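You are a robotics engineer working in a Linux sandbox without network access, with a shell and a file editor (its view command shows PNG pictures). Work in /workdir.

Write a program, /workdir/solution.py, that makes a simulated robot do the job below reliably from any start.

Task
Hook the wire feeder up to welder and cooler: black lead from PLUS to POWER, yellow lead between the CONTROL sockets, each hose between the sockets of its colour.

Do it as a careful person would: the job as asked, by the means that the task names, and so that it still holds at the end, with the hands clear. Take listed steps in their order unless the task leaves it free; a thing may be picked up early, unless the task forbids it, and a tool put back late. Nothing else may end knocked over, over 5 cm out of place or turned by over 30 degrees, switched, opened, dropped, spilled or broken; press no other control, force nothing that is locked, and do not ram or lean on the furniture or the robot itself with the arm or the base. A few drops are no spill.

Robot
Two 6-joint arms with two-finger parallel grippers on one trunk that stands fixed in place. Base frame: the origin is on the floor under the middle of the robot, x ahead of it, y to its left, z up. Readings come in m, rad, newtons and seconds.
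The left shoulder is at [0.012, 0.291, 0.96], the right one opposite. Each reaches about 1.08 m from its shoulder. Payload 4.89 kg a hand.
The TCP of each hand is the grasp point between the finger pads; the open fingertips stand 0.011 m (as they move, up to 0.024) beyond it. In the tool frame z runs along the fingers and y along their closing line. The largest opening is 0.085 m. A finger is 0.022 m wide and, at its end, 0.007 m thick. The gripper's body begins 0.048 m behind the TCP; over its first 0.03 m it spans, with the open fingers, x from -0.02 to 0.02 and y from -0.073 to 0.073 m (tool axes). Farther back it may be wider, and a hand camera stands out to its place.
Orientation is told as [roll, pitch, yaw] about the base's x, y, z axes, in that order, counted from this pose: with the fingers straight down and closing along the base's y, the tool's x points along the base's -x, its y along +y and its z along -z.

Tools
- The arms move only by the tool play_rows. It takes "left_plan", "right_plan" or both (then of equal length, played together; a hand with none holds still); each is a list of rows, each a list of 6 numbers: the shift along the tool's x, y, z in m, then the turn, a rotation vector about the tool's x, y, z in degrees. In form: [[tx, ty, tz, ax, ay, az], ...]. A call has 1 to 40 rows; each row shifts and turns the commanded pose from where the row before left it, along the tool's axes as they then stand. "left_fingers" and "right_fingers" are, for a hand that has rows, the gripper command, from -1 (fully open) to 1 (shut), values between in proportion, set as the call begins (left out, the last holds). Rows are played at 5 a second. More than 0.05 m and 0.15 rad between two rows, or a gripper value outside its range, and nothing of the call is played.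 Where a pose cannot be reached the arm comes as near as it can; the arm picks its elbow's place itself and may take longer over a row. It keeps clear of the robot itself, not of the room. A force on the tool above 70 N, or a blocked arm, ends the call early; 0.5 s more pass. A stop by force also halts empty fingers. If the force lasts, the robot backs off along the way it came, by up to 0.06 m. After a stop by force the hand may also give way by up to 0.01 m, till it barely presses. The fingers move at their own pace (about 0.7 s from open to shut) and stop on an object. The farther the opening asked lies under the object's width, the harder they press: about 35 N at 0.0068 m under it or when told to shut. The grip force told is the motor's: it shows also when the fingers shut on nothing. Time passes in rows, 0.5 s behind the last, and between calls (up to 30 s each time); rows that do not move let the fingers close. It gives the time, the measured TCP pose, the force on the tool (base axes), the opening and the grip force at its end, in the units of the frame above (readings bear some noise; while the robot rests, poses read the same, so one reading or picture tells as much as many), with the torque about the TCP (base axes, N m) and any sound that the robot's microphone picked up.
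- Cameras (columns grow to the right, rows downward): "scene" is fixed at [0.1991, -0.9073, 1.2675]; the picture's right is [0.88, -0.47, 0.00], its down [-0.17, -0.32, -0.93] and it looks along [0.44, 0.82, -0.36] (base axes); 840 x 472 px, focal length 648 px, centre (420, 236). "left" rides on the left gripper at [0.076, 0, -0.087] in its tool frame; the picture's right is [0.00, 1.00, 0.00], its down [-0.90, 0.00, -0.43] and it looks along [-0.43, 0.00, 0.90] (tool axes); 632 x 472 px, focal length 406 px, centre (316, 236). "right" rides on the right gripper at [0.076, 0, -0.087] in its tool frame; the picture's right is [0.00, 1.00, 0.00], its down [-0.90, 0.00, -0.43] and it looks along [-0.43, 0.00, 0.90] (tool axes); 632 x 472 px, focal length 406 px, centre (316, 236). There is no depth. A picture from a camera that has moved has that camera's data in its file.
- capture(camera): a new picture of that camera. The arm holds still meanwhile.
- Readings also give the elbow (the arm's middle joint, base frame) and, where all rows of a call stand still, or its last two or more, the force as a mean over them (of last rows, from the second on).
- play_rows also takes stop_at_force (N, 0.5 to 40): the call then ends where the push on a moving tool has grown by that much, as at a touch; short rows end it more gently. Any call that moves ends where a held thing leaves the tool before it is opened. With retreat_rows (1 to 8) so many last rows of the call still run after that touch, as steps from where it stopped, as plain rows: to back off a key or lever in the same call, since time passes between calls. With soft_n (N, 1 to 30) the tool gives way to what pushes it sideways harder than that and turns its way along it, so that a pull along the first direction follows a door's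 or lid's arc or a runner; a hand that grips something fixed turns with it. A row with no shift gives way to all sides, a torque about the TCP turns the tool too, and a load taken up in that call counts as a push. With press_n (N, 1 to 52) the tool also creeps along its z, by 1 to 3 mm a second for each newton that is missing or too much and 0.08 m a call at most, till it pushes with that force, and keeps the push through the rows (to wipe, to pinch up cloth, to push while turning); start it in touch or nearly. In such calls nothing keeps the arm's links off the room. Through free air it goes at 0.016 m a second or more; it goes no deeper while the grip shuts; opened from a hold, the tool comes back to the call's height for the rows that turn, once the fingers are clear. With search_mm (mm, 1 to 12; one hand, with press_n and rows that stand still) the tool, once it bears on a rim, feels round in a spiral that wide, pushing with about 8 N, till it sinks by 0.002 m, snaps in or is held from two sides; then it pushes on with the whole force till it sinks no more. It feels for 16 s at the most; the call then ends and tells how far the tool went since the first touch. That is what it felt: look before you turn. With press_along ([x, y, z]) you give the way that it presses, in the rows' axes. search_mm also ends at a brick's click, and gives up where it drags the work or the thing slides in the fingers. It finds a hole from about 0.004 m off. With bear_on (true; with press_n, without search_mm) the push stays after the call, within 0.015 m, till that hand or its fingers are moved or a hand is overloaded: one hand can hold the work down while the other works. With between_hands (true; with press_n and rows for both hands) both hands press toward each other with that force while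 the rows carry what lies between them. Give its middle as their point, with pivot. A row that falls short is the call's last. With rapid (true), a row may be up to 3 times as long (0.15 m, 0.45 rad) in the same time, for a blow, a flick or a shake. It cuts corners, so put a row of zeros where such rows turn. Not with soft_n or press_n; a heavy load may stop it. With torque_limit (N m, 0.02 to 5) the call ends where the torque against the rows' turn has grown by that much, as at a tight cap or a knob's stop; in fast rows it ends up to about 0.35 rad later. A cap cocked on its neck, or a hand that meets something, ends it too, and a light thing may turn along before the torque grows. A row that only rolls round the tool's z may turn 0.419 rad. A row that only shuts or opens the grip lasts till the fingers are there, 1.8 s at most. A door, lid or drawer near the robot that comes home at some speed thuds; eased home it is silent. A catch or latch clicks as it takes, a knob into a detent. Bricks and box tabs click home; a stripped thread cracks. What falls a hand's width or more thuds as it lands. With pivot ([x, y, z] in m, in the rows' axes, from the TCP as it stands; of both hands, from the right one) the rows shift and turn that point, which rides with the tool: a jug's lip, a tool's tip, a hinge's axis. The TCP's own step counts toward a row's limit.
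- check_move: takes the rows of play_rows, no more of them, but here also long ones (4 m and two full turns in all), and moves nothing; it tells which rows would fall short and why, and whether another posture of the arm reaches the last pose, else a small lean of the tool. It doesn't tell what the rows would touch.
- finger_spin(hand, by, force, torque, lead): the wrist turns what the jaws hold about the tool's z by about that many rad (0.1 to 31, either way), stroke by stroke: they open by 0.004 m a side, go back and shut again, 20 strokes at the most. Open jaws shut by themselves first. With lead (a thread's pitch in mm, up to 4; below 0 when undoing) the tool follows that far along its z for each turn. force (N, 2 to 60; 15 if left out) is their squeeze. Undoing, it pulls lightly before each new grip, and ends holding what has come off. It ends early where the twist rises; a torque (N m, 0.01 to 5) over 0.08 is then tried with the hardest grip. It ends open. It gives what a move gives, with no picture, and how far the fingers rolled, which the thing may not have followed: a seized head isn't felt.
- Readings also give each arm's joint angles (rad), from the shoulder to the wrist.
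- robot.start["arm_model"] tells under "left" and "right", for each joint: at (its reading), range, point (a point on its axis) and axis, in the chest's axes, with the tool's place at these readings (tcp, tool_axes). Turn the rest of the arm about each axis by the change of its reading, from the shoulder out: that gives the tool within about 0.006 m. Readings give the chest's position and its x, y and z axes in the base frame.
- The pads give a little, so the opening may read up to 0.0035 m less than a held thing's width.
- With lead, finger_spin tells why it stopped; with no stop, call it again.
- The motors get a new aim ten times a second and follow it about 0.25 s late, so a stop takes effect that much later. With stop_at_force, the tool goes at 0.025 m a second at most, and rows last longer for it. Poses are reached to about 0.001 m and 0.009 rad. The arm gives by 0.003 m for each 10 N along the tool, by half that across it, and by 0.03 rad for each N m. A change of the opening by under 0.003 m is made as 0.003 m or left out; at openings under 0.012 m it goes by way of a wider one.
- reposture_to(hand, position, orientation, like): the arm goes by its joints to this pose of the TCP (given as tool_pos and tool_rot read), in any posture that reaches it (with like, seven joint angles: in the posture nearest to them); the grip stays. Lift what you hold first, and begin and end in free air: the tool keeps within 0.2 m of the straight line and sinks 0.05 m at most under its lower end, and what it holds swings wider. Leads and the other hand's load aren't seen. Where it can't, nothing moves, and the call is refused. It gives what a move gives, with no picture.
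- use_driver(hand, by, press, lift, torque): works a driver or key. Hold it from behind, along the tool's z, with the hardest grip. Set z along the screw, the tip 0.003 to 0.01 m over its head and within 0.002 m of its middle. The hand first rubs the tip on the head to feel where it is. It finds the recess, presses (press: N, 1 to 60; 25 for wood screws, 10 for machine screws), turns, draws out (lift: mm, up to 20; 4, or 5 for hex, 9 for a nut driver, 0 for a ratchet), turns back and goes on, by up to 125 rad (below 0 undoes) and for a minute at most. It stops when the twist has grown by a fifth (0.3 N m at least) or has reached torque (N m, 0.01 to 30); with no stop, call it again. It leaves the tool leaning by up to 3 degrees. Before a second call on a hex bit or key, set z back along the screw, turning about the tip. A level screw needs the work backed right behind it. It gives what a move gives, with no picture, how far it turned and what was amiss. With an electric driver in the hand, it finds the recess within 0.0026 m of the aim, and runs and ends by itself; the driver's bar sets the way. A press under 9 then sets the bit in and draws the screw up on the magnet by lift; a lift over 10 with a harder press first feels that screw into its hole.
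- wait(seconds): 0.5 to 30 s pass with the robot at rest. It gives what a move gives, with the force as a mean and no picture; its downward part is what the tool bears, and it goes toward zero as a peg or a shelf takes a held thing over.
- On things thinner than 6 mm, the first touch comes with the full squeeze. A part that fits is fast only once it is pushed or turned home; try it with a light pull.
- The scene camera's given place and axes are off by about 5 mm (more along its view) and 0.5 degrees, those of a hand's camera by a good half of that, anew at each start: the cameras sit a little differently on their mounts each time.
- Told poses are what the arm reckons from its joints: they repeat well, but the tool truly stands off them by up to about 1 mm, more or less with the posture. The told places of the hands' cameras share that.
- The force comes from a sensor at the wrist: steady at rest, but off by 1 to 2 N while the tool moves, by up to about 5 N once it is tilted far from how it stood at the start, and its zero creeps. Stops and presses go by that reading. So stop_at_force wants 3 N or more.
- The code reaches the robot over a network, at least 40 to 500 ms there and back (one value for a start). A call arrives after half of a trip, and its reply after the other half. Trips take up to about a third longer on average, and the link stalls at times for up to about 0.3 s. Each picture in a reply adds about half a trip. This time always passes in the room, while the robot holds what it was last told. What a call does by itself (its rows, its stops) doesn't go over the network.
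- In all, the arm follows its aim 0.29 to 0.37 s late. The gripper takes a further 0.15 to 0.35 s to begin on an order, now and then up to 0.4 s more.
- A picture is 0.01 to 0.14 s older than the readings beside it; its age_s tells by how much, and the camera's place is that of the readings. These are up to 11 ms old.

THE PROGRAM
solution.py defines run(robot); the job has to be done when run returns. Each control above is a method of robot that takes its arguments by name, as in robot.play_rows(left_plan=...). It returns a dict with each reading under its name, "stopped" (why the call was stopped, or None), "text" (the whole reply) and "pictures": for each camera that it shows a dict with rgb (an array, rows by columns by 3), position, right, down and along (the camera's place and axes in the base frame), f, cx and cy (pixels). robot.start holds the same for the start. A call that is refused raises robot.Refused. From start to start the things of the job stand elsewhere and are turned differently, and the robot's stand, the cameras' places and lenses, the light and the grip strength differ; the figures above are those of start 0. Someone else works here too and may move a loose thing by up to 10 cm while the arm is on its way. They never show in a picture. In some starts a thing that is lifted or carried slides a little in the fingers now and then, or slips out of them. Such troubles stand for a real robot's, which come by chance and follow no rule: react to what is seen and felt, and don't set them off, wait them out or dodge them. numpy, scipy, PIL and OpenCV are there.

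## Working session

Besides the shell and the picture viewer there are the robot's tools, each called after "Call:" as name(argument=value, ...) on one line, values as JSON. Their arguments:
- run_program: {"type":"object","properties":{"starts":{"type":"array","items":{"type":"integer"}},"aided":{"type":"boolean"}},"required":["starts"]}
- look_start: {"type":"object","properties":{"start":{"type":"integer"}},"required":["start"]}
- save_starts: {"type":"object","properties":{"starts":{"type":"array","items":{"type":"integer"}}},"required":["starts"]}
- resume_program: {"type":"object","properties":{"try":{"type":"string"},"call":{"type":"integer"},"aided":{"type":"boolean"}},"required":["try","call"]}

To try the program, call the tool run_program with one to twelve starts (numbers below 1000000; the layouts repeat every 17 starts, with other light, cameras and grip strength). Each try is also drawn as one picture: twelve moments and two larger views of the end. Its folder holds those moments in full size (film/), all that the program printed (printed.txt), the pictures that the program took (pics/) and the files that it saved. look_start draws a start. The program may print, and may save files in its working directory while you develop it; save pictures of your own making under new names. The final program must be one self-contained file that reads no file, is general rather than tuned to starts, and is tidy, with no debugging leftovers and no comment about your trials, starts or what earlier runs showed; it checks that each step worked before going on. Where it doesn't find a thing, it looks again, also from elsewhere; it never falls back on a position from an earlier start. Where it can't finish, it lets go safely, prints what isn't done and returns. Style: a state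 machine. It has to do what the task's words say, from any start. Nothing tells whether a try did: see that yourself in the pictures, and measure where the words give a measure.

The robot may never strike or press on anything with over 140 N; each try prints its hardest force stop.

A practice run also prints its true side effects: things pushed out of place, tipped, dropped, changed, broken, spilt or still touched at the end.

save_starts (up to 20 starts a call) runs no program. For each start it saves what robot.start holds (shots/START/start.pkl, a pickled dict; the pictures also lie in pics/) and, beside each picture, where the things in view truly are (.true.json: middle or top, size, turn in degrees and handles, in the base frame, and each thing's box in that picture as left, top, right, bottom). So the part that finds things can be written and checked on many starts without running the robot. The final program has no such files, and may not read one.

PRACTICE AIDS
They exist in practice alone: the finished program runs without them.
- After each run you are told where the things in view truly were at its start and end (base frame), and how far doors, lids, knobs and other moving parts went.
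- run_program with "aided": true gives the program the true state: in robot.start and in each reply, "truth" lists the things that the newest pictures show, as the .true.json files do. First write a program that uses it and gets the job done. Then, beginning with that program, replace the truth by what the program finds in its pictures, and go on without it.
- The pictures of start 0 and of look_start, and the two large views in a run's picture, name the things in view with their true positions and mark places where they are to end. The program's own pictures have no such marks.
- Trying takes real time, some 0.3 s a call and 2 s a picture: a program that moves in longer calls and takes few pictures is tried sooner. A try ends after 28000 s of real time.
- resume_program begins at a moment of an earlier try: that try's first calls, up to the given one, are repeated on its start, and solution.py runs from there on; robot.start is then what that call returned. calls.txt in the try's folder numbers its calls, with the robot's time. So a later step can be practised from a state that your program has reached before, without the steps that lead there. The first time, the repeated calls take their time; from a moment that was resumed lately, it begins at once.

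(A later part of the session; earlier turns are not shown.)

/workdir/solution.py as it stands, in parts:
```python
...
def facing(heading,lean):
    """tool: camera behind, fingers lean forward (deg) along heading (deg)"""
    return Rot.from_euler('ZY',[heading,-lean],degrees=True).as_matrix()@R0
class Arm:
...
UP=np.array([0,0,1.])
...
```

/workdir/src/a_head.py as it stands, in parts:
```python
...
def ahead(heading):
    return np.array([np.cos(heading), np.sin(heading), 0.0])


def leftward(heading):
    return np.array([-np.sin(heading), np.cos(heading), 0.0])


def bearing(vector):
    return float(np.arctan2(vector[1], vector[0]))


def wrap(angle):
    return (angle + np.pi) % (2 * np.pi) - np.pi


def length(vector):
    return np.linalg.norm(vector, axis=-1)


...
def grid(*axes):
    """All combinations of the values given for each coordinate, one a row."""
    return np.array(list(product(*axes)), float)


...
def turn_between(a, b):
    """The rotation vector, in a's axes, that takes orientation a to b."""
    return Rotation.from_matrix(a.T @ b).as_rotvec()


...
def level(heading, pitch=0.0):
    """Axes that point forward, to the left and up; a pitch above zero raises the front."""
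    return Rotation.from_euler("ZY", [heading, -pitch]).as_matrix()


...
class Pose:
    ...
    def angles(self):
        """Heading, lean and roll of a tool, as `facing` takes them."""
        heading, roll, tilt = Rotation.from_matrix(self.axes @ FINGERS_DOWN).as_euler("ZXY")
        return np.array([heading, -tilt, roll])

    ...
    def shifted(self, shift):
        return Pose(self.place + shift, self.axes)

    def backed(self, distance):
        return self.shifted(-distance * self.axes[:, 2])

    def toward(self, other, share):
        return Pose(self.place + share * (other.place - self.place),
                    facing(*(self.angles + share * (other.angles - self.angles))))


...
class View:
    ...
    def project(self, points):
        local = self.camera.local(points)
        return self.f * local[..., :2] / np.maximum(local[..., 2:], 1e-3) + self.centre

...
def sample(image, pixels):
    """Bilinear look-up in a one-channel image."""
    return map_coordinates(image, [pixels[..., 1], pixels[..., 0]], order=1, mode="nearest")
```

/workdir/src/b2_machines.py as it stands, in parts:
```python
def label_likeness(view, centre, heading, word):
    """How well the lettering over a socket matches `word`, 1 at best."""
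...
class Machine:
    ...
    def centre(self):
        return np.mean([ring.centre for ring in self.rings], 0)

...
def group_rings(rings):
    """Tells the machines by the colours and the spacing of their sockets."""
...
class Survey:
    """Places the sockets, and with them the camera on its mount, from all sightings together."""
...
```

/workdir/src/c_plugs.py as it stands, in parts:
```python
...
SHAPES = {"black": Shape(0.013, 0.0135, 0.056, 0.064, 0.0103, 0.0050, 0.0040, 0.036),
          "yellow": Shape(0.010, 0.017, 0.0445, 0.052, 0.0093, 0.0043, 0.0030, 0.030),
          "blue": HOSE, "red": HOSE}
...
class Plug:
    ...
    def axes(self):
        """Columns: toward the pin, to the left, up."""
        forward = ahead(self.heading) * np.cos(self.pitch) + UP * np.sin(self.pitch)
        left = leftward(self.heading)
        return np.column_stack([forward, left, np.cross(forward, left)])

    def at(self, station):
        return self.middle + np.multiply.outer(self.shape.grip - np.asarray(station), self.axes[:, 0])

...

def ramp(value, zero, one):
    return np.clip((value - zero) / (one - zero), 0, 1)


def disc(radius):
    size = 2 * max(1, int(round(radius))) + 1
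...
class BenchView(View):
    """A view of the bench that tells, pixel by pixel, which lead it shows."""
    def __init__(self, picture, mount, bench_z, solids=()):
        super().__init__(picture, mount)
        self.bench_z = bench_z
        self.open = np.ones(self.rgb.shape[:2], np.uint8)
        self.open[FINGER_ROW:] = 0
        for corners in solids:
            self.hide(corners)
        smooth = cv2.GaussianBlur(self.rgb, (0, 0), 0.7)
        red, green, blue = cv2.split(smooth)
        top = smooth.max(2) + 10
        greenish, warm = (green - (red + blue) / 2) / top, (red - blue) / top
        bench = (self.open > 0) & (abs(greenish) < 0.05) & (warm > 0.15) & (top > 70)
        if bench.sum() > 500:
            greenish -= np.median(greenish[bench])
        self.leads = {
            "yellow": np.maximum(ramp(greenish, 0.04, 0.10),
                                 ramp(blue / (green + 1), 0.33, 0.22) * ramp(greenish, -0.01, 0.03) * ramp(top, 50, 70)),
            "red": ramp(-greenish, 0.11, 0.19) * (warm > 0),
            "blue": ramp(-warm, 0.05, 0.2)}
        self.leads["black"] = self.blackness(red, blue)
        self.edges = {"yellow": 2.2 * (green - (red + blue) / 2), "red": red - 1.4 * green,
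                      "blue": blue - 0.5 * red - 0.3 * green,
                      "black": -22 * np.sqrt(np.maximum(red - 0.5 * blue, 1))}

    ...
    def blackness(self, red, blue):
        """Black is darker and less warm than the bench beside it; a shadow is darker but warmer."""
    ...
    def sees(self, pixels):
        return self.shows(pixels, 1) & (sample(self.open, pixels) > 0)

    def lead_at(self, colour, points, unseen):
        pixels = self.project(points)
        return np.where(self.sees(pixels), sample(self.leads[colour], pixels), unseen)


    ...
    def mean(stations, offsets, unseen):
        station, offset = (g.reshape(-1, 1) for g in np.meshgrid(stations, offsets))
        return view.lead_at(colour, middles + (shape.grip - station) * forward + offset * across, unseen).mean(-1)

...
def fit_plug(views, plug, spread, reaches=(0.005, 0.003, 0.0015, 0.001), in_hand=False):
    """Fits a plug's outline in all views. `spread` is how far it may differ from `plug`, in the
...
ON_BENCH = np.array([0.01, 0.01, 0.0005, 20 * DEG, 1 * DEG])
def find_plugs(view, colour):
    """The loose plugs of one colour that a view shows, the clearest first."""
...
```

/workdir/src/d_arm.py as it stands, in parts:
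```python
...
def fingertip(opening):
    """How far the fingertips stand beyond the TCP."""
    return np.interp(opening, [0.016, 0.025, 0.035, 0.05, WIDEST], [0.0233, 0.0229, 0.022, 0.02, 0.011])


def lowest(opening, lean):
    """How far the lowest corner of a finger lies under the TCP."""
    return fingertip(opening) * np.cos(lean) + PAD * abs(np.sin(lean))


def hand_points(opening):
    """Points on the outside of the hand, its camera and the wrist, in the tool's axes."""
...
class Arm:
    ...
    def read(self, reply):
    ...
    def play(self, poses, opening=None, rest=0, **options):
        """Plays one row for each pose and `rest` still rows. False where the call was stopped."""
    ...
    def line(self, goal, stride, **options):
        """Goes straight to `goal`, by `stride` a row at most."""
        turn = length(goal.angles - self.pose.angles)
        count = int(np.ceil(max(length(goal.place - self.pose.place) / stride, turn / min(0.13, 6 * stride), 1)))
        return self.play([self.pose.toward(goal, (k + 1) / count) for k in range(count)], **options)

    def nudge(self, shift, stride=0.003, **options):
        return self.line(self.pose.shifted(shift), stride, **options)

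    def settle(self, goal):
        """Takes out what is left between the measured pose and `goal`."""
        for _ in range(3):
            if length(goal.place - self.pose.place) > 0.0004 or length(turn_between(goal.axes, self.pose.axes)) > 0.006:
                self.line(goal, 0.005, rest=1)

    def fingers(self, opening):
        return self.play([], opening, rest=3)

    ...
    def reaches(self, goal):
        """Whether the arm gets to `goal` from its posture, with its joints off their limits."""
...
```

```bash
cd /workdir && python3 - <<'E'
s=open('src/c_plugs.py').read()
s=s.replace('''def ramp(value, zero, one):
    return np.clip((value - zero) / (one - zero), 0, 1)


''','')
s=s.replace('''        """Columns: toward the pin, to the left, up."""
        forward = ahead(self.heading) * np.cos(self.pitch) + UP * np.sin(self.pitch)
        left = leftward(self.heading)
        return np.column_stack([forward, left, np.cross(forward, left)])
''','''        return level(self.heading, self.pitch)

    @property
    def pose(self):
        return Pose(self.middle, self.axes)
''')
s=s.replace('''        self.leads["black"] = self.blackness(red, blue)
''','''        self.leads["black"] = self.blackness(red, blue)
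        self.things = np.maximum.reduce(list(self.leads.values()))
''')
open('src/c_plugs.py','w').write(s)
E
cat > src/e_room.py <<'E'
class Room:
    """Knows where the bench and the machines are, and takes the hand round them."""

    def __init__(self, arm, machines):
        self.arm, self.machines = arm, machines
        self.load = np.zeros((0, 3))          # points of what the hand holds, in the tool's axes
        self.update()

    def update(self):
        machines = self.machines.values()
        self.boxes = [box for machine in machines for box in machine.boxes]
        self.heading = bearing(sum(ahead(machine.heading) for machine in machines))
        self.bench_z = np.mean([machine.centre[2] for machine in machines]) - SOCKET_HEIGHT

    def gaps(self, poses, opening):
        """For each pose, the hand's distance from the machines and its height over the bench."""
        local = np.concatenate([hand_points(opening), self.load])
        points = np.array([pose.points(local) for pose in poses])
        return np.min([box.distance(points).min(1) for box in self.boxes], 0), points[..., 2].min(1) - self.bench_z

    def allows(self, pose, margin, opening=None):
        gap = self.gaps([pose], self.arm.opening if opening is None else opening)[0][0]
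        return gap >= margin and self.arm.reaches(pose)

    def travel(self, goal, pace=5):
        """Takes the hand to `goal` by a way that keeps clear, more slowly where there is little room."""
        start, away = self.arm.pose, -ahead(self.heading)
        gaps, heights = self.gaps([start, goal], self.arm.opening)
        least_gap, least_height = min(0.02, gaps.min() - 0.002), min(0.065, heights.min() - 0.002)
        detours = [0.05 * away + 0.02 * UP, 0.1 * away + 0.04 * UP, 0.17 * away + 0.08 * UP, 0.1 * away + 0.25 * UP]
        routes = [[]] + [[start.shifted(d), goal.shifted(d)] for d in detours]
        for vias in routes:
            stops, poses = [start, *vias, goal], []
            for a, b in zip(stops, stops[1:]):
                count = int(np.ceil(max(length(b.place - a.place) / 0.006, length(b.angles - a.angles) / 0.025, 1)))
                poses += [a.toward(b, (k + 1) / count) for k in range(count)]
            gaps, heights = self.gaps(poses, self.arm.opening)
            if gaps.min() >= least_gap and heights.min() >= least_height and all(map(self.arm.reaches, vias)):
                rows, k = [], 0
                while k < len(poses) - 1:
                    rows.append(poses[k])
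                    k += int(np.clip(gaps[k:k + 10].min() / 0.01, 1, min(pace, 1 + (len(poses) - k) // 3, k + 2)))
                return self.arm.play(rows + [goal]) and length(self.arm.pose.place - goal.place) < 0.01
        return False


def viewpoint(target, heading, dip, distance, lean):
    """The pose from which the camera sees `target` that far off, looking down by `dip`."""
    axes = facing(wrap(heading), lean)
    return Pose(target - distance * level(heading, -dip)[:, 0] - axes @ CAMERA, axes)


@dataclass
class Grip:
    pose: Pose
    opening: float            # on the way down
    clutter: float            # the share of the fingers' way that other things seem to take


def grip_pose(axis_point, heading, pitch, radius, lean):
    """Puts the pads round a cylinder so that the fingertips end 1 mm short of its underside."""
    axes = facing(wrap(heading), lean + pitch)
    reach = (lowest(2 * radius, lean) - radius + 0.001) / np.cos(lean)
    return Pose(axis_point - reach * axes[:, 2], axes)


def clutter(views, pose, opening):
    """The share of the fingers' way down that no view shows to be free, for the worse finger."""
    shares = []
    for side in (-1, 1):
        local = grid(np.linspace(-PAD, PAD, 9), side * (opening / 2 + np.linspace(0, 0.008, 5)),
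                     fingertip(opening) - np.array([0.002, 0.01, 0.02, 0.03, 0.04]))
        taken = np.min([view.thing_at(pose.points(local)) for view in views], 0)
        shares.append(taken.reshape(-1, 5).max(1).mean())
    return max(shares)


E
python3 - <<'E'
s=open('/workdir/src/c_plugs.py').read()
s=s.replace('''    def lead_at(self''','''    def thing_at(self, points):
        pixels = self.project(points)
        return np.where(self.sees(pixels), sample(self.things, pixels), 1.0)

    def lead_at(self''')
open('/workdir/src/c_plugs.py','w').write(s)
E
cat > src/f_job.py <<'E'
# ---------------------------------------------------------------- the job

LINKS = (("black lead", "black", ("welder", "PLUS"), ("feeder", "POWER")),
         ("yellow lead", "yellow", ("welder", "CONTROL"), ("feeder", "CONTROL")),
         ("red hose", "red", ("feeder", "OUT"), ("cooler", "RETURN")),
         ("blue hose", "blue", ("feeder", "IN"), ("cooler", "SUPPLY")))
CARRY_HEIGHT = 0.08           # of a held plug over the bench: above the plugs that are seated
STAND_OFF = 0.012             # of the pin from its socket before the push
STIFFNESS = 3300.0            # of the arm against a push, N/m
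TRIES = 3                     # for each lead


class State(Enum):
    PARK = auto()
    SURVEY = auto()
    CHOOSE = auto()
    FIND = auto()
    GRIP = auto()
    CARRY = auto()
    INSERT = auto()
    RELEASE = auto()
    PUT_DOWN = auto()
    INSPECT = auto()
    FINISH = auto()
    DONE = auto()


@dataclass(eq=False)
class Socket:
    name: str
    colour: str
    centre: np.ndarray
    heading: float
    plugged: bool = False

    def plug_at(self, depth):
        """A plug in line with the socket, the tip of its pin that far in."""
        return Plug(self.colour, self.centre + (depth - SHAPES[self.colour].grip) * ahead(self.heading), self.heading)

    @property
    def seated(self):
        return self.plug_at(SHAPES[self.colour].pin)


@dataclass(eq=False)
class Lead:
    name: str
    colour: str
    sockets: list
    failures: int = 0

    @property
    def open_sockets(self):
        return [socket for socket in self.sockets if not socket.plugged]


class Job:
    def __init__(self, robot):
        self.robot = robot
        self.arm = Arm(robot, "right")
        self.survey = Survey()
        self.room = None
        self.leads = []
        self.lead = self.socket = self.plug = self.grip = self.held = None

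    def run(self):
        steps = {State.PARK: self.park, State.SURVEY: self.survey_sockets, State.CHOOSE: self.choose,
                 State.FIND: self.find, State.GRIP: self.take, State.CARRY: self.carry, State.INSERT: self.insert,
                 State.RELEASE: self.release, State.PUT_DOWN: self.put_down, State.INSPECT: self.inspect,
                 State.FINISH: self.finish}
        state = State.PARK
        while state is not State.DONE:
            state = steps[state]()

    def retry(self, reason, state=State.CHOOSE):
        print(f"{self.lead.name}: {reason}")
        self.lead.failures += 1
        return state

    # -- looking

    def look(self, poses):
        """A picture from the first of `poses` that the hand can take; None if there is none."""
        for pose in poses:
            if self.room.allows(pose, 0.015) and self.room.travel(pose):
                return self.arm.picture()
        return None

    def bench_view(self, picture, hide_seated=False):
        solids = [box.corners for box in self.room.boxes]
        for socket in (socket for lead in self.leads for socket in lead.sockets if socket.plugged and hide_seated):
            solids.append(Box(Pose(socket.centre, level(socket.heading)), (-0.05, -0.009, -0.009), (0, 0.009, 0.009)).corners)
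        return BenchView(picture, self.survey.mount, self.room.bench_z, solids)

    # -- the states

    def park(self):
        """Lifts both hands and takes the left one back beside the trunk, out of the way."""
        left = Arm(self.robot, "left")
        left.nudge(0.05 * UP, 0.03)
        left.line(Pose(np.array([0.35, 0.42, left.pose.place[2]]), left.pose.axes), 0.04)
        self.arm.nudge(0.03 * UP, 0.03)
        return State.SURVEY

    def survey_sockets(self):
        machines, home = {}, self.arm.pose.place
        for shift, heading in product(([0, 0, 0], [0, 0.2, 0], [0.15, 0, 0], [0.1, -0.2, 0]), (0, 40, 80, -40)):
            self.arm.line(Pose(home + shift, facing(heading * DEG, LEAN)), 0.035)
            self.survey.add(self.arm.picture())
            machines = group_rings(self.survey.rings)
            if len(machines) == len(MODELS):
                break
        else:
            print("The three machines were not found.")
            return State.FINISH
        self.room = Room(self.arm, machines)
        lettering = {}
        for name, machine in sorted(machines.items(), key=lambda item: item[1].centre @ leftward(self.room.heading)):
            for turn, dip in ((30, 42), (0, 55), (0, 24), (-30, 42)):
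                picture = self.look(viewpoint(machine.centre, machine.heading + turn * DEG, dip * DEG, distance,
                                              CAMERA_DIP + (5 - dip) * DEG) for distance in (0.25, 0.29, 0.33))
                if picture:
                    view = self.survey.add(picture)
                    self.room.update()
                    for ring, word in product(machine.rings, ("PLUS",)):
                        lettering[ring, word] = lettering.get((ring, word), 0) + label_likeness(view, ring.centre, machine.heading, word)

        def socket(colour, name, word):
            machine = machines[name]
            ring = max((r for r in machine.rings if r.colour == colour), key=lambda r: lettering.get((r, word), 0))
            return Socket(f"{name} {word}", colour, ring.centre, machine.heading)

        self.leads = [Lead(name, colour, [socket(colour, *end) for end in ends]) for name, colour, *ends in LINKS]
        return State.CHOOSE

    def choose(self):
        self.lead = next((lead for lead in self.leads if lead.open_sockets and lead.failures < TRIES), None)
        return State.FIND if self.lead else State.INSPECT

    def search(self):
        """The lead's loose plugs, sought from above the bench at one place after another."""
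        heading, plugs = self.room.heading, []
        middle = np.mean([socket.centre for socket in self.lead.sockets], 0) - SOCKET_HEIGHT * UP
        for right in (0.03, 0.25, -0.2, 0.45):
            target = middle - right * leftward(heading) - 0.16 * ahead(heading)
            picture = self.look(viewpoint(target, heading, 66 * DEG, distance, 10 * DEG) for distance in (0.42, 0.36))
            if picture:
                for plug in find_plugs(self.bench_view(picture, True), self.lead.colour):
                    if plug.score > 0.7 and all(length(plug.middle - other.middle) > 0.015 for other in plugs):
                        plugs.append(plug)
            if len(plugs) >= len(self.lead.open_sockets):
                break
        return sorted(plugs, key=lambda plug: -plug.score)[:len(self.lead.open_sockets)]

    def pair_up(self, plugs):
        """A socket and the plug for it. The end that leads the way goes first, so the lead stays untwisted."""
        left = leftward(self.room.heading)
        sockets = sorted(self.lead.open_sockets, key=lambda socket: socket.centre @ left)
        if len(plugs) < len(sockets):
            return min(sockets, key=lambda socket: length(socket.centre - plugs[0].middle)), plugs[0]
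        pairs = list(zip(sockets, sorted(plugs, key=lambda plug: plug.middle @ left)))
        return pairs[-1] if sum((socket.centre - plug.middle) @ left for socket, plug in pairs) > 0 else pairs[0]

    def examine(self, guess):
        """A plug's pose from two close views, and these views."""
        views, plug = [], guess
        side = np.sign(wrap(self.room.heading - guess.heading)) or 1
        for turns, dip, lean in (((55 * side, -55 * side, 90 * side, 130 * side), 50, 24),
                                 ((0, 20 * side, 45 * side, 90 * side, 150 * side), 66, 14)):
            picture = self.look(viewpoint(plug.at(0.035), plug.heading + turn * DEG, dip * DEG, distance, lean * DEG)
                                for turn in turns for distance in (0.2, 0.25))
            if picture is None:
                return None, views
            views.append(self.bench_view(picture))
            spread = ON_BENCH if len(views) == 1 else np.array([0.01, 0.01, 0.005, 20 * DEG, 8 * DEG])
            plug = fit_plug(views, plug, spread)
        return (plug if plug.score > 0.4 else None), views

    def plan_grip(self, plug, views):
        shape, grips = plug.shape, []
        for lean, back, gap in product((LEAN, 28 * DEG), (0, 0.004, -0.003), (0.006, 0.004, 0.0025)):
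            pose = grip_pose(plug.at(shape.grip + back), plug.heading, plug.pitch, shape.radius, lean)
            opening = 2 * (shape.radius + gap)
            if self.room.allows(pose, 0.005, opening) and self.room.allows(pose.backed(0.08), 0.01, opening):
                grips.append(Grip(pose, opening, clutter(views, pose, opening + 0.001)))
                if grips[-1].clutter < 0.03:
                    break
        return min(grips, key=lambda grip: grip.clutter, default=None)

    def find(self):
        self.arm.fingers(WIDEST)
        plugs = self.search()
        if not plugs:
            return self.retry("no loose plug found")
        self.socket, guess = self.pair_up(plugs)
        self.plug, views = self.examine(guess)
        if self.plug is None:
            return self.retry("the plug did not show at a close look")
        resting = self.room.bench_z + self.plug.shape.radius
        if abs(self.plug.middle[2] - resting) < 0.0025 and abs(self.plug.pitch) < 4 * DEG:
            self.plug = fit_plug(views, replace(self.plug, middle=np.r_[self.plug.middle[:2], resting], pitch=0.0), ON_BENCH)
        self.grip = self.plan_grip(self.plug, views)
        if self.grip is None:
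            return self.retry("the plug cannot be reached")
        return State.GRIP

    def carried(self):
        pose = self.arm.pose @ self.held
        return Plug(self.lead.colour, pose.place, bearing(pose.axes[:, 0]), np.arcsin(pose.axes[2, 0]))

    def hold(self, plug):
        """Notes where `plug` sits in the hand; the pads centre it and line it up."""
        tool = self.arm.pose
        self.held = Pose(tool.local(plug.middle) * [1, 0, 1], facing(0, tool.angles[1] - plug.pitch).T)
        self.room.load = self.held.points(grid([plug.shape.grip], [-0.005, 0.005], [-0.005, 0.005]))

    def let_go(self):
        self.arm.fingers(self.arm.opening + 0.012)
        self.held, self.room.load = None, np.zeros((0, 3))
        self.arm.line(self.arm.pose.backed(0.08), 0.012)

    def take(self):
        arm, grip, plug = self.arm, self.grip, self.plug
        arm.fingers(grip.opening)
        if not self.room.travel(grip.pose.backed(0.08)):
            return self.retry("no way to the plug")
        arm.line(grip.pose.backed(0.05), 0.01)
        arm.settle(grip.pose.backed(0.05))
        arm.line(grip.pose.backed(0.02), 0.005, stop_at_force=5)
        touched = not arm.line(grip.pose.backed(-0.005), 0.002, stop_at_force=4)
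        height = arm.pose.place[2] - lowest(arm.opening, arm.pose.angles[1]) - self.room.bench_z
        self.note("touch", touched, height)
        if height > 0.003:
            arm.line(grip.pose.backed(0.08), 0.012)
            return self.retry("a finger landed on something")
        arm.nudge(-0.0018 * arm.pose.axes[:, 2])
        arm.fingers(0)
        if abs(arm.opening - 2 * plug.shape.radius) > 0.002:
            self.let_go()
            return self.retry("the fingers did not close on the plug alone")
        self.hold(replace(plug, middle=np.r_[plug.middle[:2], self.room.bench_z + height + plug.shape.radius], pitch=0.0))
        return State.CARRY

    def bring(self, plug, **options):
        return plug.pose @ self.held.inverse

    def check_hold(self):
        view = self.bench_view(self.arm.picture())
        seen = fit_plug([view], self.carried(), np.array([0.004, 0.002, 0.003, 1 * DEG, 8 * DEG]), in_hand=True)
        self.note("hold", seen)
        return seen

    def carry(self):
        arm = self.arm
        self.check_hold()
        rise = self.room.bench_z + CARRY_HEIGHT - self.carried().middle[2]
        above = self.bring(self.socket.plug_at(-0.035)).shifted((CARRY_HEIGHT - SOCKET_HEIGHT) * UP)
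        before = self.bring(self.socket.plug_at(-STAND_OFF))
        if arm.line(arm.pose.backed(rise / np.cos(LEAN)), 0.012):
            self.check_hold()
            if self.room.travel(above, 4) and arm.line(before, 0.008):
                arm.settle(before)
                self.check_hold()
                return State.INSERT
        if arm.opening < 0.005 or "left" in str(arm.stopped):
            self.let_go()
            return self.retry("the plug slipped out")
        return self.retry(f"the carry was stopped", State.PUT_DOWN)

    def insert(self):
        arm, socket, shape = self.arm, self.socket, SHAPES[self.lead.colour]
        axes = level(socket.heading)
        arm.play([], rest=3)
        zero = arm.force

        def depth():
            return (self.carried().at(0) - socket.centre) @ axes[:, 0]

        def load():
            return (zero - arm.force) @ axes

        arm.nudge((0.001 - depth()) * axes[:, 0], rest=3)
        self.note("push", depth(), load())
        arm.nudge(0.002 * axes[:, 0], rest=3)
        self.note("push", depth(), load())
        if load()[0] > 5 and depth() < 0.002:
            arm.play([], rest=3, press_n=10, search_mm=5, press_along=(arm.pose.axes.T @ axes[:, 0]).tolist())
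            self.note("search", depth(), load())
        for _ in range(30):
            if arm.snapped or arm.stopped or load()[0] > 50 or depth() > shape.pin + 0.004:
                break
            relief = -load() * [0, 0.5, 0.5] / STIFFNESS
            arm.nudge(axes @ (relief + [0.002, 0, 0]), rest=3)
            self.note("push", depth(), load())
        if not arm.snapped:
            arm.nudge(-0.04 * axes[:, 0], 0.005)
            return self.retry("the plug did not latch", State.PUT_DOWN)
        for _ in range(2):
            arm.nudge(-axes @ load() * 0.7 / STIFFNESS, rest=3)
            self.note("relieve", depth(), load())
        return State.RELEASE

    def release(self):
        self.let_go()
        self.socket.plugged = True
        return State.CHOOSE

    def put_down(self):
        arm = self.arm
        arm.nudge(-0.05 * ahead(self.room.heading), 0.01)
        drop = self.carried().middle[2] - self.room.bench_z - SHAPES[self.lead.colour].radius
        arm.nudge(-drop * UP, 0.005, stop_at_force=5)
        self.let_go()
        return State.CHOOSE

    def inspect(self):
        self.arm.fingers(WIDEST)
        for machine in self.room.machines.values():
            self.look(viewpoint(machine.centre - 0.03 * ahead(machine.heading), machine.heading, 60 * DEG, d, 14 * DEG) for d in (0.25, 0.3))
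        return State.FINISH

    def finish(self):
        if self.room:
            self.room.travel(self.arm.pose.shifted(0.1 * UP - 0.1 * ahead(self.room.heading)))
        for lead in self.leads:
            for socket in lead.open_sockets:
                print(f"Not done: {lead.name} at {socket.name}.")
        return State.DONE

    def note(self, *things):
        pass


def run(robot):
    Job(robot).run()
E
cat > dev/wrap.py <<'E'


# ---- development wrapper (never part of the final file)
import pickle as _pickle, traceback as _tb, time as _time
np.set_printoptions(suppress=True, linewidth=200)
_LOG = []
_S = {'clock': 0, 'truth': [], 'state': '', 'job': None}
def _mm(x): return np.round(np.asarray(x) * 1e3, 1).tolist()
def _true_plugs(colour=None):
    out = []
    for t in _S['truth'] or []:
        if 'plug' in t['name'] and (colour is None or t['name'].startswith(colour)):
            c = t['name'].split()[0]; h = (t['yaw'] + 90) * DEG
            out.append(Plug(c, np.array(t['centre']) + ahead(h) * (SHAPES[c].length / 2 - SHAPES[c].grip), h, (90 - t.get('tilt', 90)) * DEG))
    return out
def _vs(p):
    T = _true_plugs(p.colour)
    if not T: return ''
    t = min(T, key=lambda t: length(t.middle - p.middle))
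    return f"err {_mm(t.pose.local(p.middle))} h {wrap(p.heading - t.heading) / DEG:.1f} pitch {p.pitch / DEG:.1f}/{t.pitch / DEG:.1f}"
class _Proxy:
    def __init__(s, r): s.r = r; s.start = r.start; s.Refused = r.Refused; s.n = 0; _S['proxy'] = s
    def play_rows(s, **k):
        s.n += 1; rep = s.r.play_rows(**k); _S['clock'] = rep['clock']; _S['rep'] = rep
        if rep['stopped'] and 'stop_at_force' not in k or rep.get('heard') or 'leant' in rep['text'] or 'search_mm' in k:
            print(f"   [{s.n}] stop:", rep['stopped'], 'heard:', rep.get('heard'), {a: b for a, b in rep.items() if not a.startswith(('left', 'right', 'text', 'pict', 'chest', 'clock', 'stop', 'truth', 'heard'))}, 'LEANT' * ('leant' in rep['text']))
        return rep
    def capture(s, **k):
        s.n += 1; rep = s.r.capture(**k); _S['truth'] = rep.get('truth'); j = _S['job']
        pic = dict(rep['pictures'][k['camera']]); pic['rgb'] = cv2.imencode('.png', np.ascontiguousarray(pic['rgb']))[1]
        _LOG.append(dict(n=s.n, state=_S['state'], picture=pic, truth=rep.get('truth'), pose=(j.arm.pose.place, j.arm.pose.axes), opening=j.arm.opening,
            mount=(j.survey.mount.place, j.survey.mount.axes), colour=j.lead.colour if j.lead else None, held=(j.held.place, j.held.axes) if j.held else None,
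            machines={n: [(r.colour, r.centre, r.heading) for r in m.rings] for n, m in j.room.machines.items()} if j.room else None,
            bench=j.room.bench_z if j.room else None, plugged=[(q.name, q.colour, q.centre, q.heading, q.plugged) for l in j.leads for q in l.sockets]))
        return rep
    def __getattr__(s, name): return getattr(s.r, name)
def _fmt(x, j):
    if isinstance(x, Plug):
        if j.held is not None:
            c = j.carried(); return f"sc {x.score:.2f} d {_mm(c.pose.local(x.middle))} dp {(x.pitch - c.pitch) / DEG:.1f} | belief {_vs(c)}"
        r = j.room; m = min((q for l in j.leads for q in l.sockets if q.colour == x.colour), key=lambda q: length(q.centre - x.middle))
        return f"{x.colour} sc {x.score:.2f} at {np.round(Pose(m.centre - SOCKET_HEIGHT * UP, level(m.heading)).local(x.middle) * 1e3).astype(int).tolist()} of {m.name} h {wrap(x.heading - m.heading) / DEG:.0f} {_vs(x)}"
    if isinstance(x, Grip): return f"grip open {x.opening * 1e3:.0f} lean {x.pose.angles[1] / DEG:.0f} clutter {x.clutter:.2f}"
    if isinstance(x, np.ndarray): return str(np.round(x, 1).tolist())
    if isinstance(x, float): return f"{x * 1e3:.1f}"
    if isinstance(x, (list, tuple)): return '; '.join(_fmt(y, j) for y in x if not isinstance(y, View) and not (isinstance(y, list) and y and isinstance(y[0], View)))
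    if isinstance(x, Socket): return x.name
    return str(x)
def _note(j, tag, *things): print(f"   [{_S['proxy'].n}] {tag}", *[_fmt(t, j) for t in things])
def _spy(name, state=False):
    f = getattr(Job, name)
    def g(j, *a, **k):
        if state: _S['state'] = name
        r = f(j, *a, **k)
        if state:
            if name not in ('choose', 'release', 'park'): print(f"[{_S['proxy'].n}] t={_S['clock']:.0f} {name} -> {r.name}")
            if name == 'survey_sockets' and j.room:
                print('   mount', _mm(j.survey.mount.place), np.round(turn_between(np.eye(3), j.survey.mount.axes) / DEG, 2), 'bench', _mm(j.room.bench_z),
                      [(n, round(m.heading / DEG, 1), _mm([r.centre[2] - 0.785 for r in m.rings])) for n, m in j.room.machines.items()])
        else: _note(j, name, r)
        return r
    setattr(Job, name, g)
for _n in _STATES: _spy(_n, True)
for _n in _SPIES: _spy(_n)
Job.note = _note
def run(robot):
    j = Job(_Proxy(robot)); _S['job'] = j
    try: j.run()
    except Exception: print(_tb.format_exc())
    print('RESULT', [q.name for l in j.leads for q in l.open_sockets], 'failures', [l.failures for l in j.leads], 'clock', _S['clock'])
    _pickle.dump(_LOG, open('log.pkl', 'wb'))
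E
cat > dev/build.py <<'E'
import sys,re,glob
s=''.join(open(f).read() for f in sorted(glob.glob('/workdir/src/*.py'),key=lambda f:f.split('/')[-1].replace('b2_','b~')))
open('/workdir/dev/lib.py','w').write(s)
if len(sys.argv)>1 and sys.argv[1]=='final':
    s=re.sub(r'\n    def note\(self, \*things\):\n        pass\n','',s)
    s=''.join(l for l in s.splitlines(True) if 'self.note(' not in l)
else:
    states=re.findall(r'State\.\w+: self\.(\w+)',s)
    spies=[n for n in ('search','pair_up','examine','plan_grip','plan_move') if f'def {n}(self' in s]
    s+=f'\n_STATES={states}\n_SPIES={spies}\n'+open('/workdir/dev/wrap.py').read()
open('/workdir/solution.py','w').write(s)
compile(s,'solution.py','exec'); print(len(s.splitlines()),'lines')
E
python3 dev/build.py
```

```text
1238 lines
```

Call:
run_program(starts=[3], aided=true)

```text
start 3: the program ran to its end; ended at 686 s after 365 calls; force stops 0; side effects: none; picture: runs/006_start3/film.png
truly, at the start (base frame, m): black lead middle [0.451, -0.116, 0.746]; black plug middle [0.489, 0.006, 0.75], turned -45.0 degrees; black plug middle [0.573, -0.08, 0.75], turned -45.0 degrees; yellow lead middle [0.608, -0.251, 0.744]; yellow plug middle [0.617, -0.126, 0.749], turned -32.0 degrees; yellow plug middle [0.718, -0.19, 0.749], turned -32.0 degrees; blue hose middle [0.732, -0.388, 0.745]; blue plug middle [0.744, -0.261, 0.748], turned -33.0 degrees; blue plug middle [0.845, -0.327, 0.748], turned -33.0 degrees; red hose middle [0.791, -0.537, 0.744]; red plug middle [0.813, -0.411, 0.748], turned -38.0 degrees; red plug middle [0.908, -0.484, 0.748], turned -37.0 degrees; welder middle [0.717, 0.097, 0.891], turned -45.0 degrees; wire feeder middle [0.876, -0.078, 0.808], turned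 -47.0 degrees
truly, at the end (base frame, m): black lead middle [0.578, -0.143, 0.774]; black plug middle [0.608, -0.012, 0.786], turned -45.0 degrees; black plug middle [0.707, -0.122, 0.786], turned -47.0 degrees; yellow lead middle [0.621, -0.182, 0.767]; yellow plug middle [0.654, -0.056, 0.786], turned -45.0 degrees; yellow plug middle [0.747, -0.161, 0.786], turned -47.0 degrees; blue hose middle [0.783, -0.331, 0.773]; blue plug middle [0.788, -0.2, 0.786], turned -46.0 degrees; blue plug middle [0.927, -0.304, 0.786], turned -47.0 degrees; red hose middle [0.791, -0.537, 0.744]; red plug middle [0.813, -0.411, 0.748], turned -38.0 degrees; red plug middle [0.908, -0.484, 0.748], turned -37.0 degrees; water cooler middle [1.062, -0.233, 0.881], turned -47.0 degrees; yellow clamp bar middle [1.042, -0.569, 0.746], turned 45.0 degrees; yellow clamp bar middle [1.082, -0.608, 0.746], turned 45.0 degrees; wire feeder middle [0.876, -0.078, 0.808], turned -47.0 degrees
2, -8, 8] of feeder IN h 16 err [-1.3, 1.6, 0.1] h -0.2 pitch -0.7/0.0
   [286] plan_grip grip open 28 lean 18 clutter 0.00
[286] t=538 find -> GRIP
   [294] touch True 0.0
[296] t=558 take -> CARRY
   [297] hold sc 0.81 d [0.2, 0.8, -0.4] dp 1.4 | belief err [-0.8, 0.4, 0.0] h 0.3 pitch -0.0/0.0
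   [299] hold sc 0.82 d [0.4, 0.7, -0.7] dp 0.2 | belief err [-1.4, 0.5, 0.1] h 0.3 pitch 0.1/0.0
   [305] hold sc 0.99 d [0.2, 0.2, -0.8] dp 1.7 | belief err [-1.2, 0.5, 0.1] h 0.4 pitch -0.0/0.0
[305] t=570 carry -> INSERT
   [307] push 0.8 [0.4, 0.1, -0.2]
   [308] push 2.4 [2.3, 0.6, 0.8]
   [309] push 3.8 [5.3, 0.2, 0.1]
   [310] push 4.8 [8.4, 0.4, -0.2]
   [311] push 7.5 [6.7, 1.2, -0.3]
   [312] push 8.0 [9.6, 1.0, -0.8]
   [313] push 8.9 [12.4, -0.6, -1.3]
   [314] push 10.0 [17.6, -1.1, 0.2]
   [315] stop: None heard: snap {} 
   [315] push 13.0 [15.5, -1.2, -0.4]
   [316] relieve 13.1 [3.4, 0.7, 3.1]
   [317] relieve 13.1 [1.1, -0.1, 1.2]
[317] t=593 insert -> RELEASE
   [322] search blue sc 1.00 at [-102, 12, 8] of cooler SUPPLY h -22 err [-1.5, 0.2, -0.0] h 0.5 pitch -0.0/0.0
   [322] pair_up cooler SUPPLY; blue sc 1.00 at [-102, 12, 8] of cooler SUPPLY h -22 err [-1.5, 0.2, -0.0] h 0.5 pitch -0.0/0.0
   [326] examine blue sc 1.00 at [-102, 12, 8] of cooler SUPPLY h -22 err [-1.4, -0.1, 0.0] h 0.1 pitch -0.2/0.0
   [326] plan_grip grip open 28 lean 18 clutter 0.00
[326] t=611 find -> GRIP
   [334] touch True -0.4
[336] t=631 take -> CARRY
   [337] hold sc 0.91 d [0.8, 0.2, -0.7] dp 1.3 | belief err [-1.4, -0.1, -0.4] h 0.0 pitch 0.0/0.0
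   [339] hold sc 0.87 d [0.9, 0.3, -1.0] dp 0.7 | belief err [-1.7, -0.3, 0.4] h 0.1 pitch -0.5/1.0
   [342] hold sc 1.00 d [0.5, 0.2, -0.9] dp 2.1 | belief err [-1.9, 0.3, 0.2] h 0.1 pitch 0.2/0.0
[342] t=639 carry -> INSERT
   [344] push 0.4 [0.6, 0.0, -0.6]
   [345] push 2.3 [1.4, 0.3, -1.1]
   [346] push 3.3 [4.9, -0.2, -0.8]
   [347] push 4.4 [7.5, -0.1, -1.0]
   [348] push 6.8 [5.9, -1.5, -1.1]
   [349] push 7.4 [8.7, -0.7, -1.1]
   [350] push 8.4 [13.1, -0.9, -1.4]
   [351] push 9.0 [16.7, -0.8, -1.6]
   [352] push 9.6 [20.3, -0.8, -2.0]
   [353] stop: None heard: snap {} 
   [353] push 13.4 [15.9, -0.8, -1.9]
   [354] relieve 13.4 [5.4, 3.2, 1.8]
   [355] relieve 13.4 [3.4, 1.3, 1.7]
[355] t=664 insert -> RELEASE
[364] t=683 inspect -> FINISH
Not done: red hose at feeder OUT.
Not done: red hose at cooler RETURN.
[365] t=686 finish -> DONE
RESULT ['feeder OUT', 'cooler RETURN'] failures [0, 0, 3, 1] clock 685.8
```

```bash
cd /workdir && grep -v -E "push|relieve" runs/006_start3/printed.txt | head -90 | cut -c1-230; grep -B1 snap runs/006_start3/printed.txt | grep push
```

```text
[31] t=58 survey_sockets -> CHOOSE
   mount [1.7, 0.8, -0.3] [ 0.39  0.04 -0.06] bench 740.2 [('feeder', 43.5, [0.3, 0.3, 0.2, 0.1]), ('welder', 44.8, [0.3, 0.3, 0.3]), ('cooler', 43.1, [0.0, -0.1])]
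   [34] search black sc 0.91 at [-97, 95, 10] of welder PLUS h 1 err [-4.2, -1.3, 0.5] h 0.6 pitch -0.1/0.0; black sc 0.87 at [-97, -25, 10] of welder PLUS h 0 err [-3.1, -0.5, 0.5] h 0.1 pitch -0.1/0.0
   [34] pair_up feeder POWER; black sc 0.87 at [-97, -25, 10] of welder PLUS h 0 err [-3.1, -0.5, 0.5] h 0.1 pitch -0.1/0.0
   [38] examine black sc 0.60 at [-95, -24, 9] of welder PLUS h -0 err [-1.3, 0.3, -1.0] h -0.2 pitch -2.7/0.0
   [38] plan_grip grip open 33 lean 18 clutter 0.00
[38] t=72 find -> GRIP
   [46] touch True 0.2
[48] t=92 take -> CARRY
   [49] hold sc 0.72 d [0.8, 0.7, -0.3] dp -3.0 | belief err [-1.9, 0.1, -0.3] h -0.4 pitch -0.0/0.0
   [51] hold sc 0.55 d [0.8, 0.4, -0.8] dp -2.0 | belief err [-1.8, -0.3, 0.4] h -0.4 pitch 0.1/0.0
   [57] hold sc 0.60 d [0.3, 0.9, 0.1] dp -3.6 | belief err [-1.6, -0.4, 0.4] h -0.3 pitch 0.0/0.0
[57] t=105 carry -> INSERT
   [67] stop: None heard: snap {} 
[69] t=127 insert -> RELEASE
   [74] search black sc 0.95 at [-119, 40, 10] of welder PLUS h 40 err [-2.2, 1.5, -0.5] h 0.8 pitch 0.0/0.0
   [74] pair_up welder PLUS; black sc 0.95 at [-119, 40, 10] of welder PLUS h 40 err [-2.2, 1.5, -0.5] h 0.8 pitch 0.0/0.0
   [78] examine black sc 0.91 at [-118, 40, 10] of welder PLUS h 39 err [-1.5, 1.7, -0.6] h -0.4 pitch -0.5/0.0
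   [78] plan_grip grip open 33 lean 18 clutter 0.00
[78] t=145 find -> GRIP
   [86] touch True 0.1
[88] t=165 take -> CARRY
   [89] hold sc 0.62 d [0.8, 1.3, -0.4] dp -2.9 | belief err [-1.4, 0.6, 0.6] h -0.1 pitch -0.0/0.0
   [91] hold sc 0.72 d [1.1, 0.9, -1.2] dp -1.3 | belief err [-1.8, -0.2, 0.6] h -0.1 pitch -0.2/0.0
   [94] hold sc 0.65 d [0.9, 0.4, -1.1] dp -2.2 | belief err [-2.2, 0.1, 0.4] h -0.3 pitch 0.1/0.0
[94] t=174 carry -> INSERT
   [105] stop: None heard: snap {} 
[107] t=198 insert -> RELEASE
   [112] search yellow sc 1.00 at [-96, -23, 9] of welder CONTROL h 13 err [-1.1, 1.5, 0.5] h -0.4 pitch 0.0/0.0; yellow sc 1.00 at [-61, -2, 9] of feeder CONTROL h 14 err [-1.4, 0.9, 0.5] h -0.4 pitch 0.0/0.0
   [112] pair_up welder CONTROL; yellow sc 1.00 at [-96, -23, 9] of welder CONTROL h 13 err [-1.1, 1.5, 0.5] h -0.4 pitch 0.0/0.0
   [116] examine yellow sc 1.00 at [-97, -24, 9] of welder CONTROL h 13 err [-1.2, 1.3, 0.5] h -0.4 pitch 0.9/0.0
   [116] plan_grip grip open 31 lean 18 clutter 0.00
[116] t=217 find -> GRIP
   [123] touch True 0.1
[125] t=236 take -> CARRY
   [126] hold sc 0.71 d [-0.2, 0.5, -0.7] dp 0.4 | belief err [-1.0, -0.3, -0.4] h 0.1 pitch -0.0/0.0
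   [128] hold sc 0.65 d [0.3, 0.8, -0.5] dp -0.6 | belief err [-0.8, -0.4, 0.4] h 0.1 pitch -0.3/0.0
   [134] hold sc 0.90 d [0.3, 0.6, -1.1] dp 0.3 | belief err [-0.9, 0.0, -0.2] h -0.0 pitch 0.1/0.0
[134] t=248 carry -> INSERT
   [143] stop: None heard: snap {} 
[145] t=269 insert -> RELEASE
   [150] search yellow sc 1.00 at [-54, -2, 9] of feeder CONTROL h -10 err [-1.5, 0.5, -0.5] h -0.5 pitch 0.0/0.0
   [150] pair_up feeder CONTROL; yellow sc 1.00 at [-54, -2, 9] of feeder CONTROL h -10 err [-1.5, 0.5, -0.5] h -0.5 pitch 0.0/0.0
   [154] examine yellow sc 0.99 at [-54, -3, 9] of feeder CONTROL h -10 err [-1.5, 0.4, -0.5] h -0.4 pitch 0.9/0.0
   [154] plan_grip grip open 31 lean 18 clutter 0.00
[154] t=288 find -> GRIP
   [160] touch True -0.1
[162] t=305 take -> CARRY
   [163] hold sc 0.76 d [0.8, 0.3, -1.0] dp 0.3 | belief err [-1.5, 0.2, 0.4] h 0.6 pitch -0.0/0.0
   [165] hold sc 0.81 d [1.0, 0.3, -1.1] dp -0.6 | belief err [-1.0, 0.1, 0.2] h 0.6 pitch -0.0/0.0
   [171] hold sc 0.89 d [0.5, 0.4, -1.0] dp -0.1 | belief err [-1.1, -0.3, -0.3] h 0.4 pitch 0.4/0.0
[171] t=317 carry -> INSERT
   [180] stop: None heard: snap {} 
[182] t=338 insert -> RELEASE
   [187] search red sc 1.00 at [-156, -38, 8] of cooler RETURN h 10 err [-1.6, 1.8, -0.0] h -0.3 pitch -0.0/0.0; red sc 1.00 at [-147, -115, 8] of feeder OUT h 9 err [-1.7, 1.5, -0.0] h 0.4 pitch -0.0/0.0
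   [187] pair_up feeder OUT; red sc 1.00 at [-147, -115, 8] of feeder OUT h 9 err [-1.7, 1.5, -0.0] h 0.4 pitch -0.0/0.0
   [191] examine red sc 1.00 at [-146, -115, 8] of feeder OUT h 9 err [-1.3, 1.3, -0.3] h 0.5 pitch -0.3/0.0
   [191] plan_grip grip open 28 lean 28 clutter 0.65
[191] t=356 find -> GRIP
   [199] touch True 6.3
red hose: a finger landed on something
[200] t=374 take -> CHOOSE
   [203] search red sc 1.00 at [-156, -38, 8] of cooler RETURN h 10 err [-1.6, 2.0, -0.0] h -0.0 pitch 0.0/0.0; red sc 1.00 at [-147, -115, 8] of feeder OUT h 9 err [-1.6, 1.7, -0.0] h 0.1 pitch 0.0/0.0
   [203] pair_up feeder OUT; red sc 1.00 at [-147, -115, 8] of feeder OUT h 9 err [-1.6, 1.7, -0.0] h 0.1 pitch 0.0/0.0
   [207] examine red sc 1.00 at [-146, -115, 7] of feeder OUT h 9 err [-1.2, 1.4, -0.5] h 0.5 pitch 0.1/0.0
   [207] plan_grip grip open 28 lean 28 clutter 0.63
[207] t=387 find -> GRIP
   [215] touch True 6.2
red hose: a finger landed on something
[216] t=406 take -> CHOOSE
   [219] search red sc 1.00 at [-147, -114, 8] of feeder OUT h 9 err [-1.6, 1.7, -0.0] h 0.3 pitch 0.0/0.0; red sc 1.00 at [-156, -38, 8] of cooler RETURN h 9 err [-1.6, 2.0, -0.0] h -0.5 pitch 0.0/0.0
   [219] pair_up feeder OUT; red sc 1.00 at [-147, -114, 8] of feeder OUT h 9 err [-1.6, 1.7, -0.0] h 0.3 pitch 0.0/0.0
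   [223] examine red sc 1.00 at [-147, -115, 8] of feeder OUT h 9 err [-1.5, 1.5, 0.4] h 0.6 pitch -0.1/0.0
   [223] plan_grip grip open 28 lean 28 clutter 0.64
[223] t=419 find -> GRIP
   [231] touch True 6.3
red hose: a finger landed on something
[232] t=438 take -> CHOOSE
   [235] search blue sc 1.00 at [-92, 39, 8] of cooler SUPPLY h 13 err [-0.6, 1.0, -0.0] h -0.6 pitch -0.0/0.0; blue sc 1.00 at [-92, -15, 8] of feeder IN h 13 err [-0.5, 0.9, -0.0] h -0.9 pitch -0.0/0.0
   [235] pair_up cooler SUPPLY; blue sc 1.00 at [-92, 39, 8] of cooler SUPPLY h 13 err [-0.6, 1.0, -0.0] h -0.6 pitch -0.0/0.0
   [239] examine blue sc 1.00 at [-93, 39, 8] of cooler SUPPLY h 14 err [-0.7, 1.1, 0.2] h 0.2 pitch 0.1/0.0
   [239] plan_grip grip open 28 lean 18 clutter 0.00
[239] t=452 find -> GRIP
   [247] touch True -0.5
[249] t=471 take -> CARRY
   [250] hold sc 0.81 d [0.5, 0.6, -0.4] dp 1.9 | belief err [-1.5, 0.5, -0.5] h 0.2 pitch -0.0/0.0
   [252] hold sc 0.79 d [1.2, 0.8, -0.3] dp 0.8 | belief err [-1.8, 0.4, -0.4] h 0.1 pitch -0.0/0.0
   [258] hold sc 1.00 d [0.6, 0.5, -0.5] dp 2.4 | belief err [-1.0, 0.6, -0.9] h 0.1 pitch 0.4/-1.0
[258] t=483 carry -> INSERT
blue hose: the plug did not latch
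   [66] push 11.9 [9.6, 0.6, -1.6]
   [104] push 12.1 [16.7, -1.0, -0.5]
   [142] push 6.3 [20.6, -1.3, -4.1]
   [179] push 5.2 [20.4, -1.6, -2.2]
   [314] push 10.0 [17.6, -1.1, 0.2]
   [352] push 9.6 [20.3, -0.8, -2.0]
```

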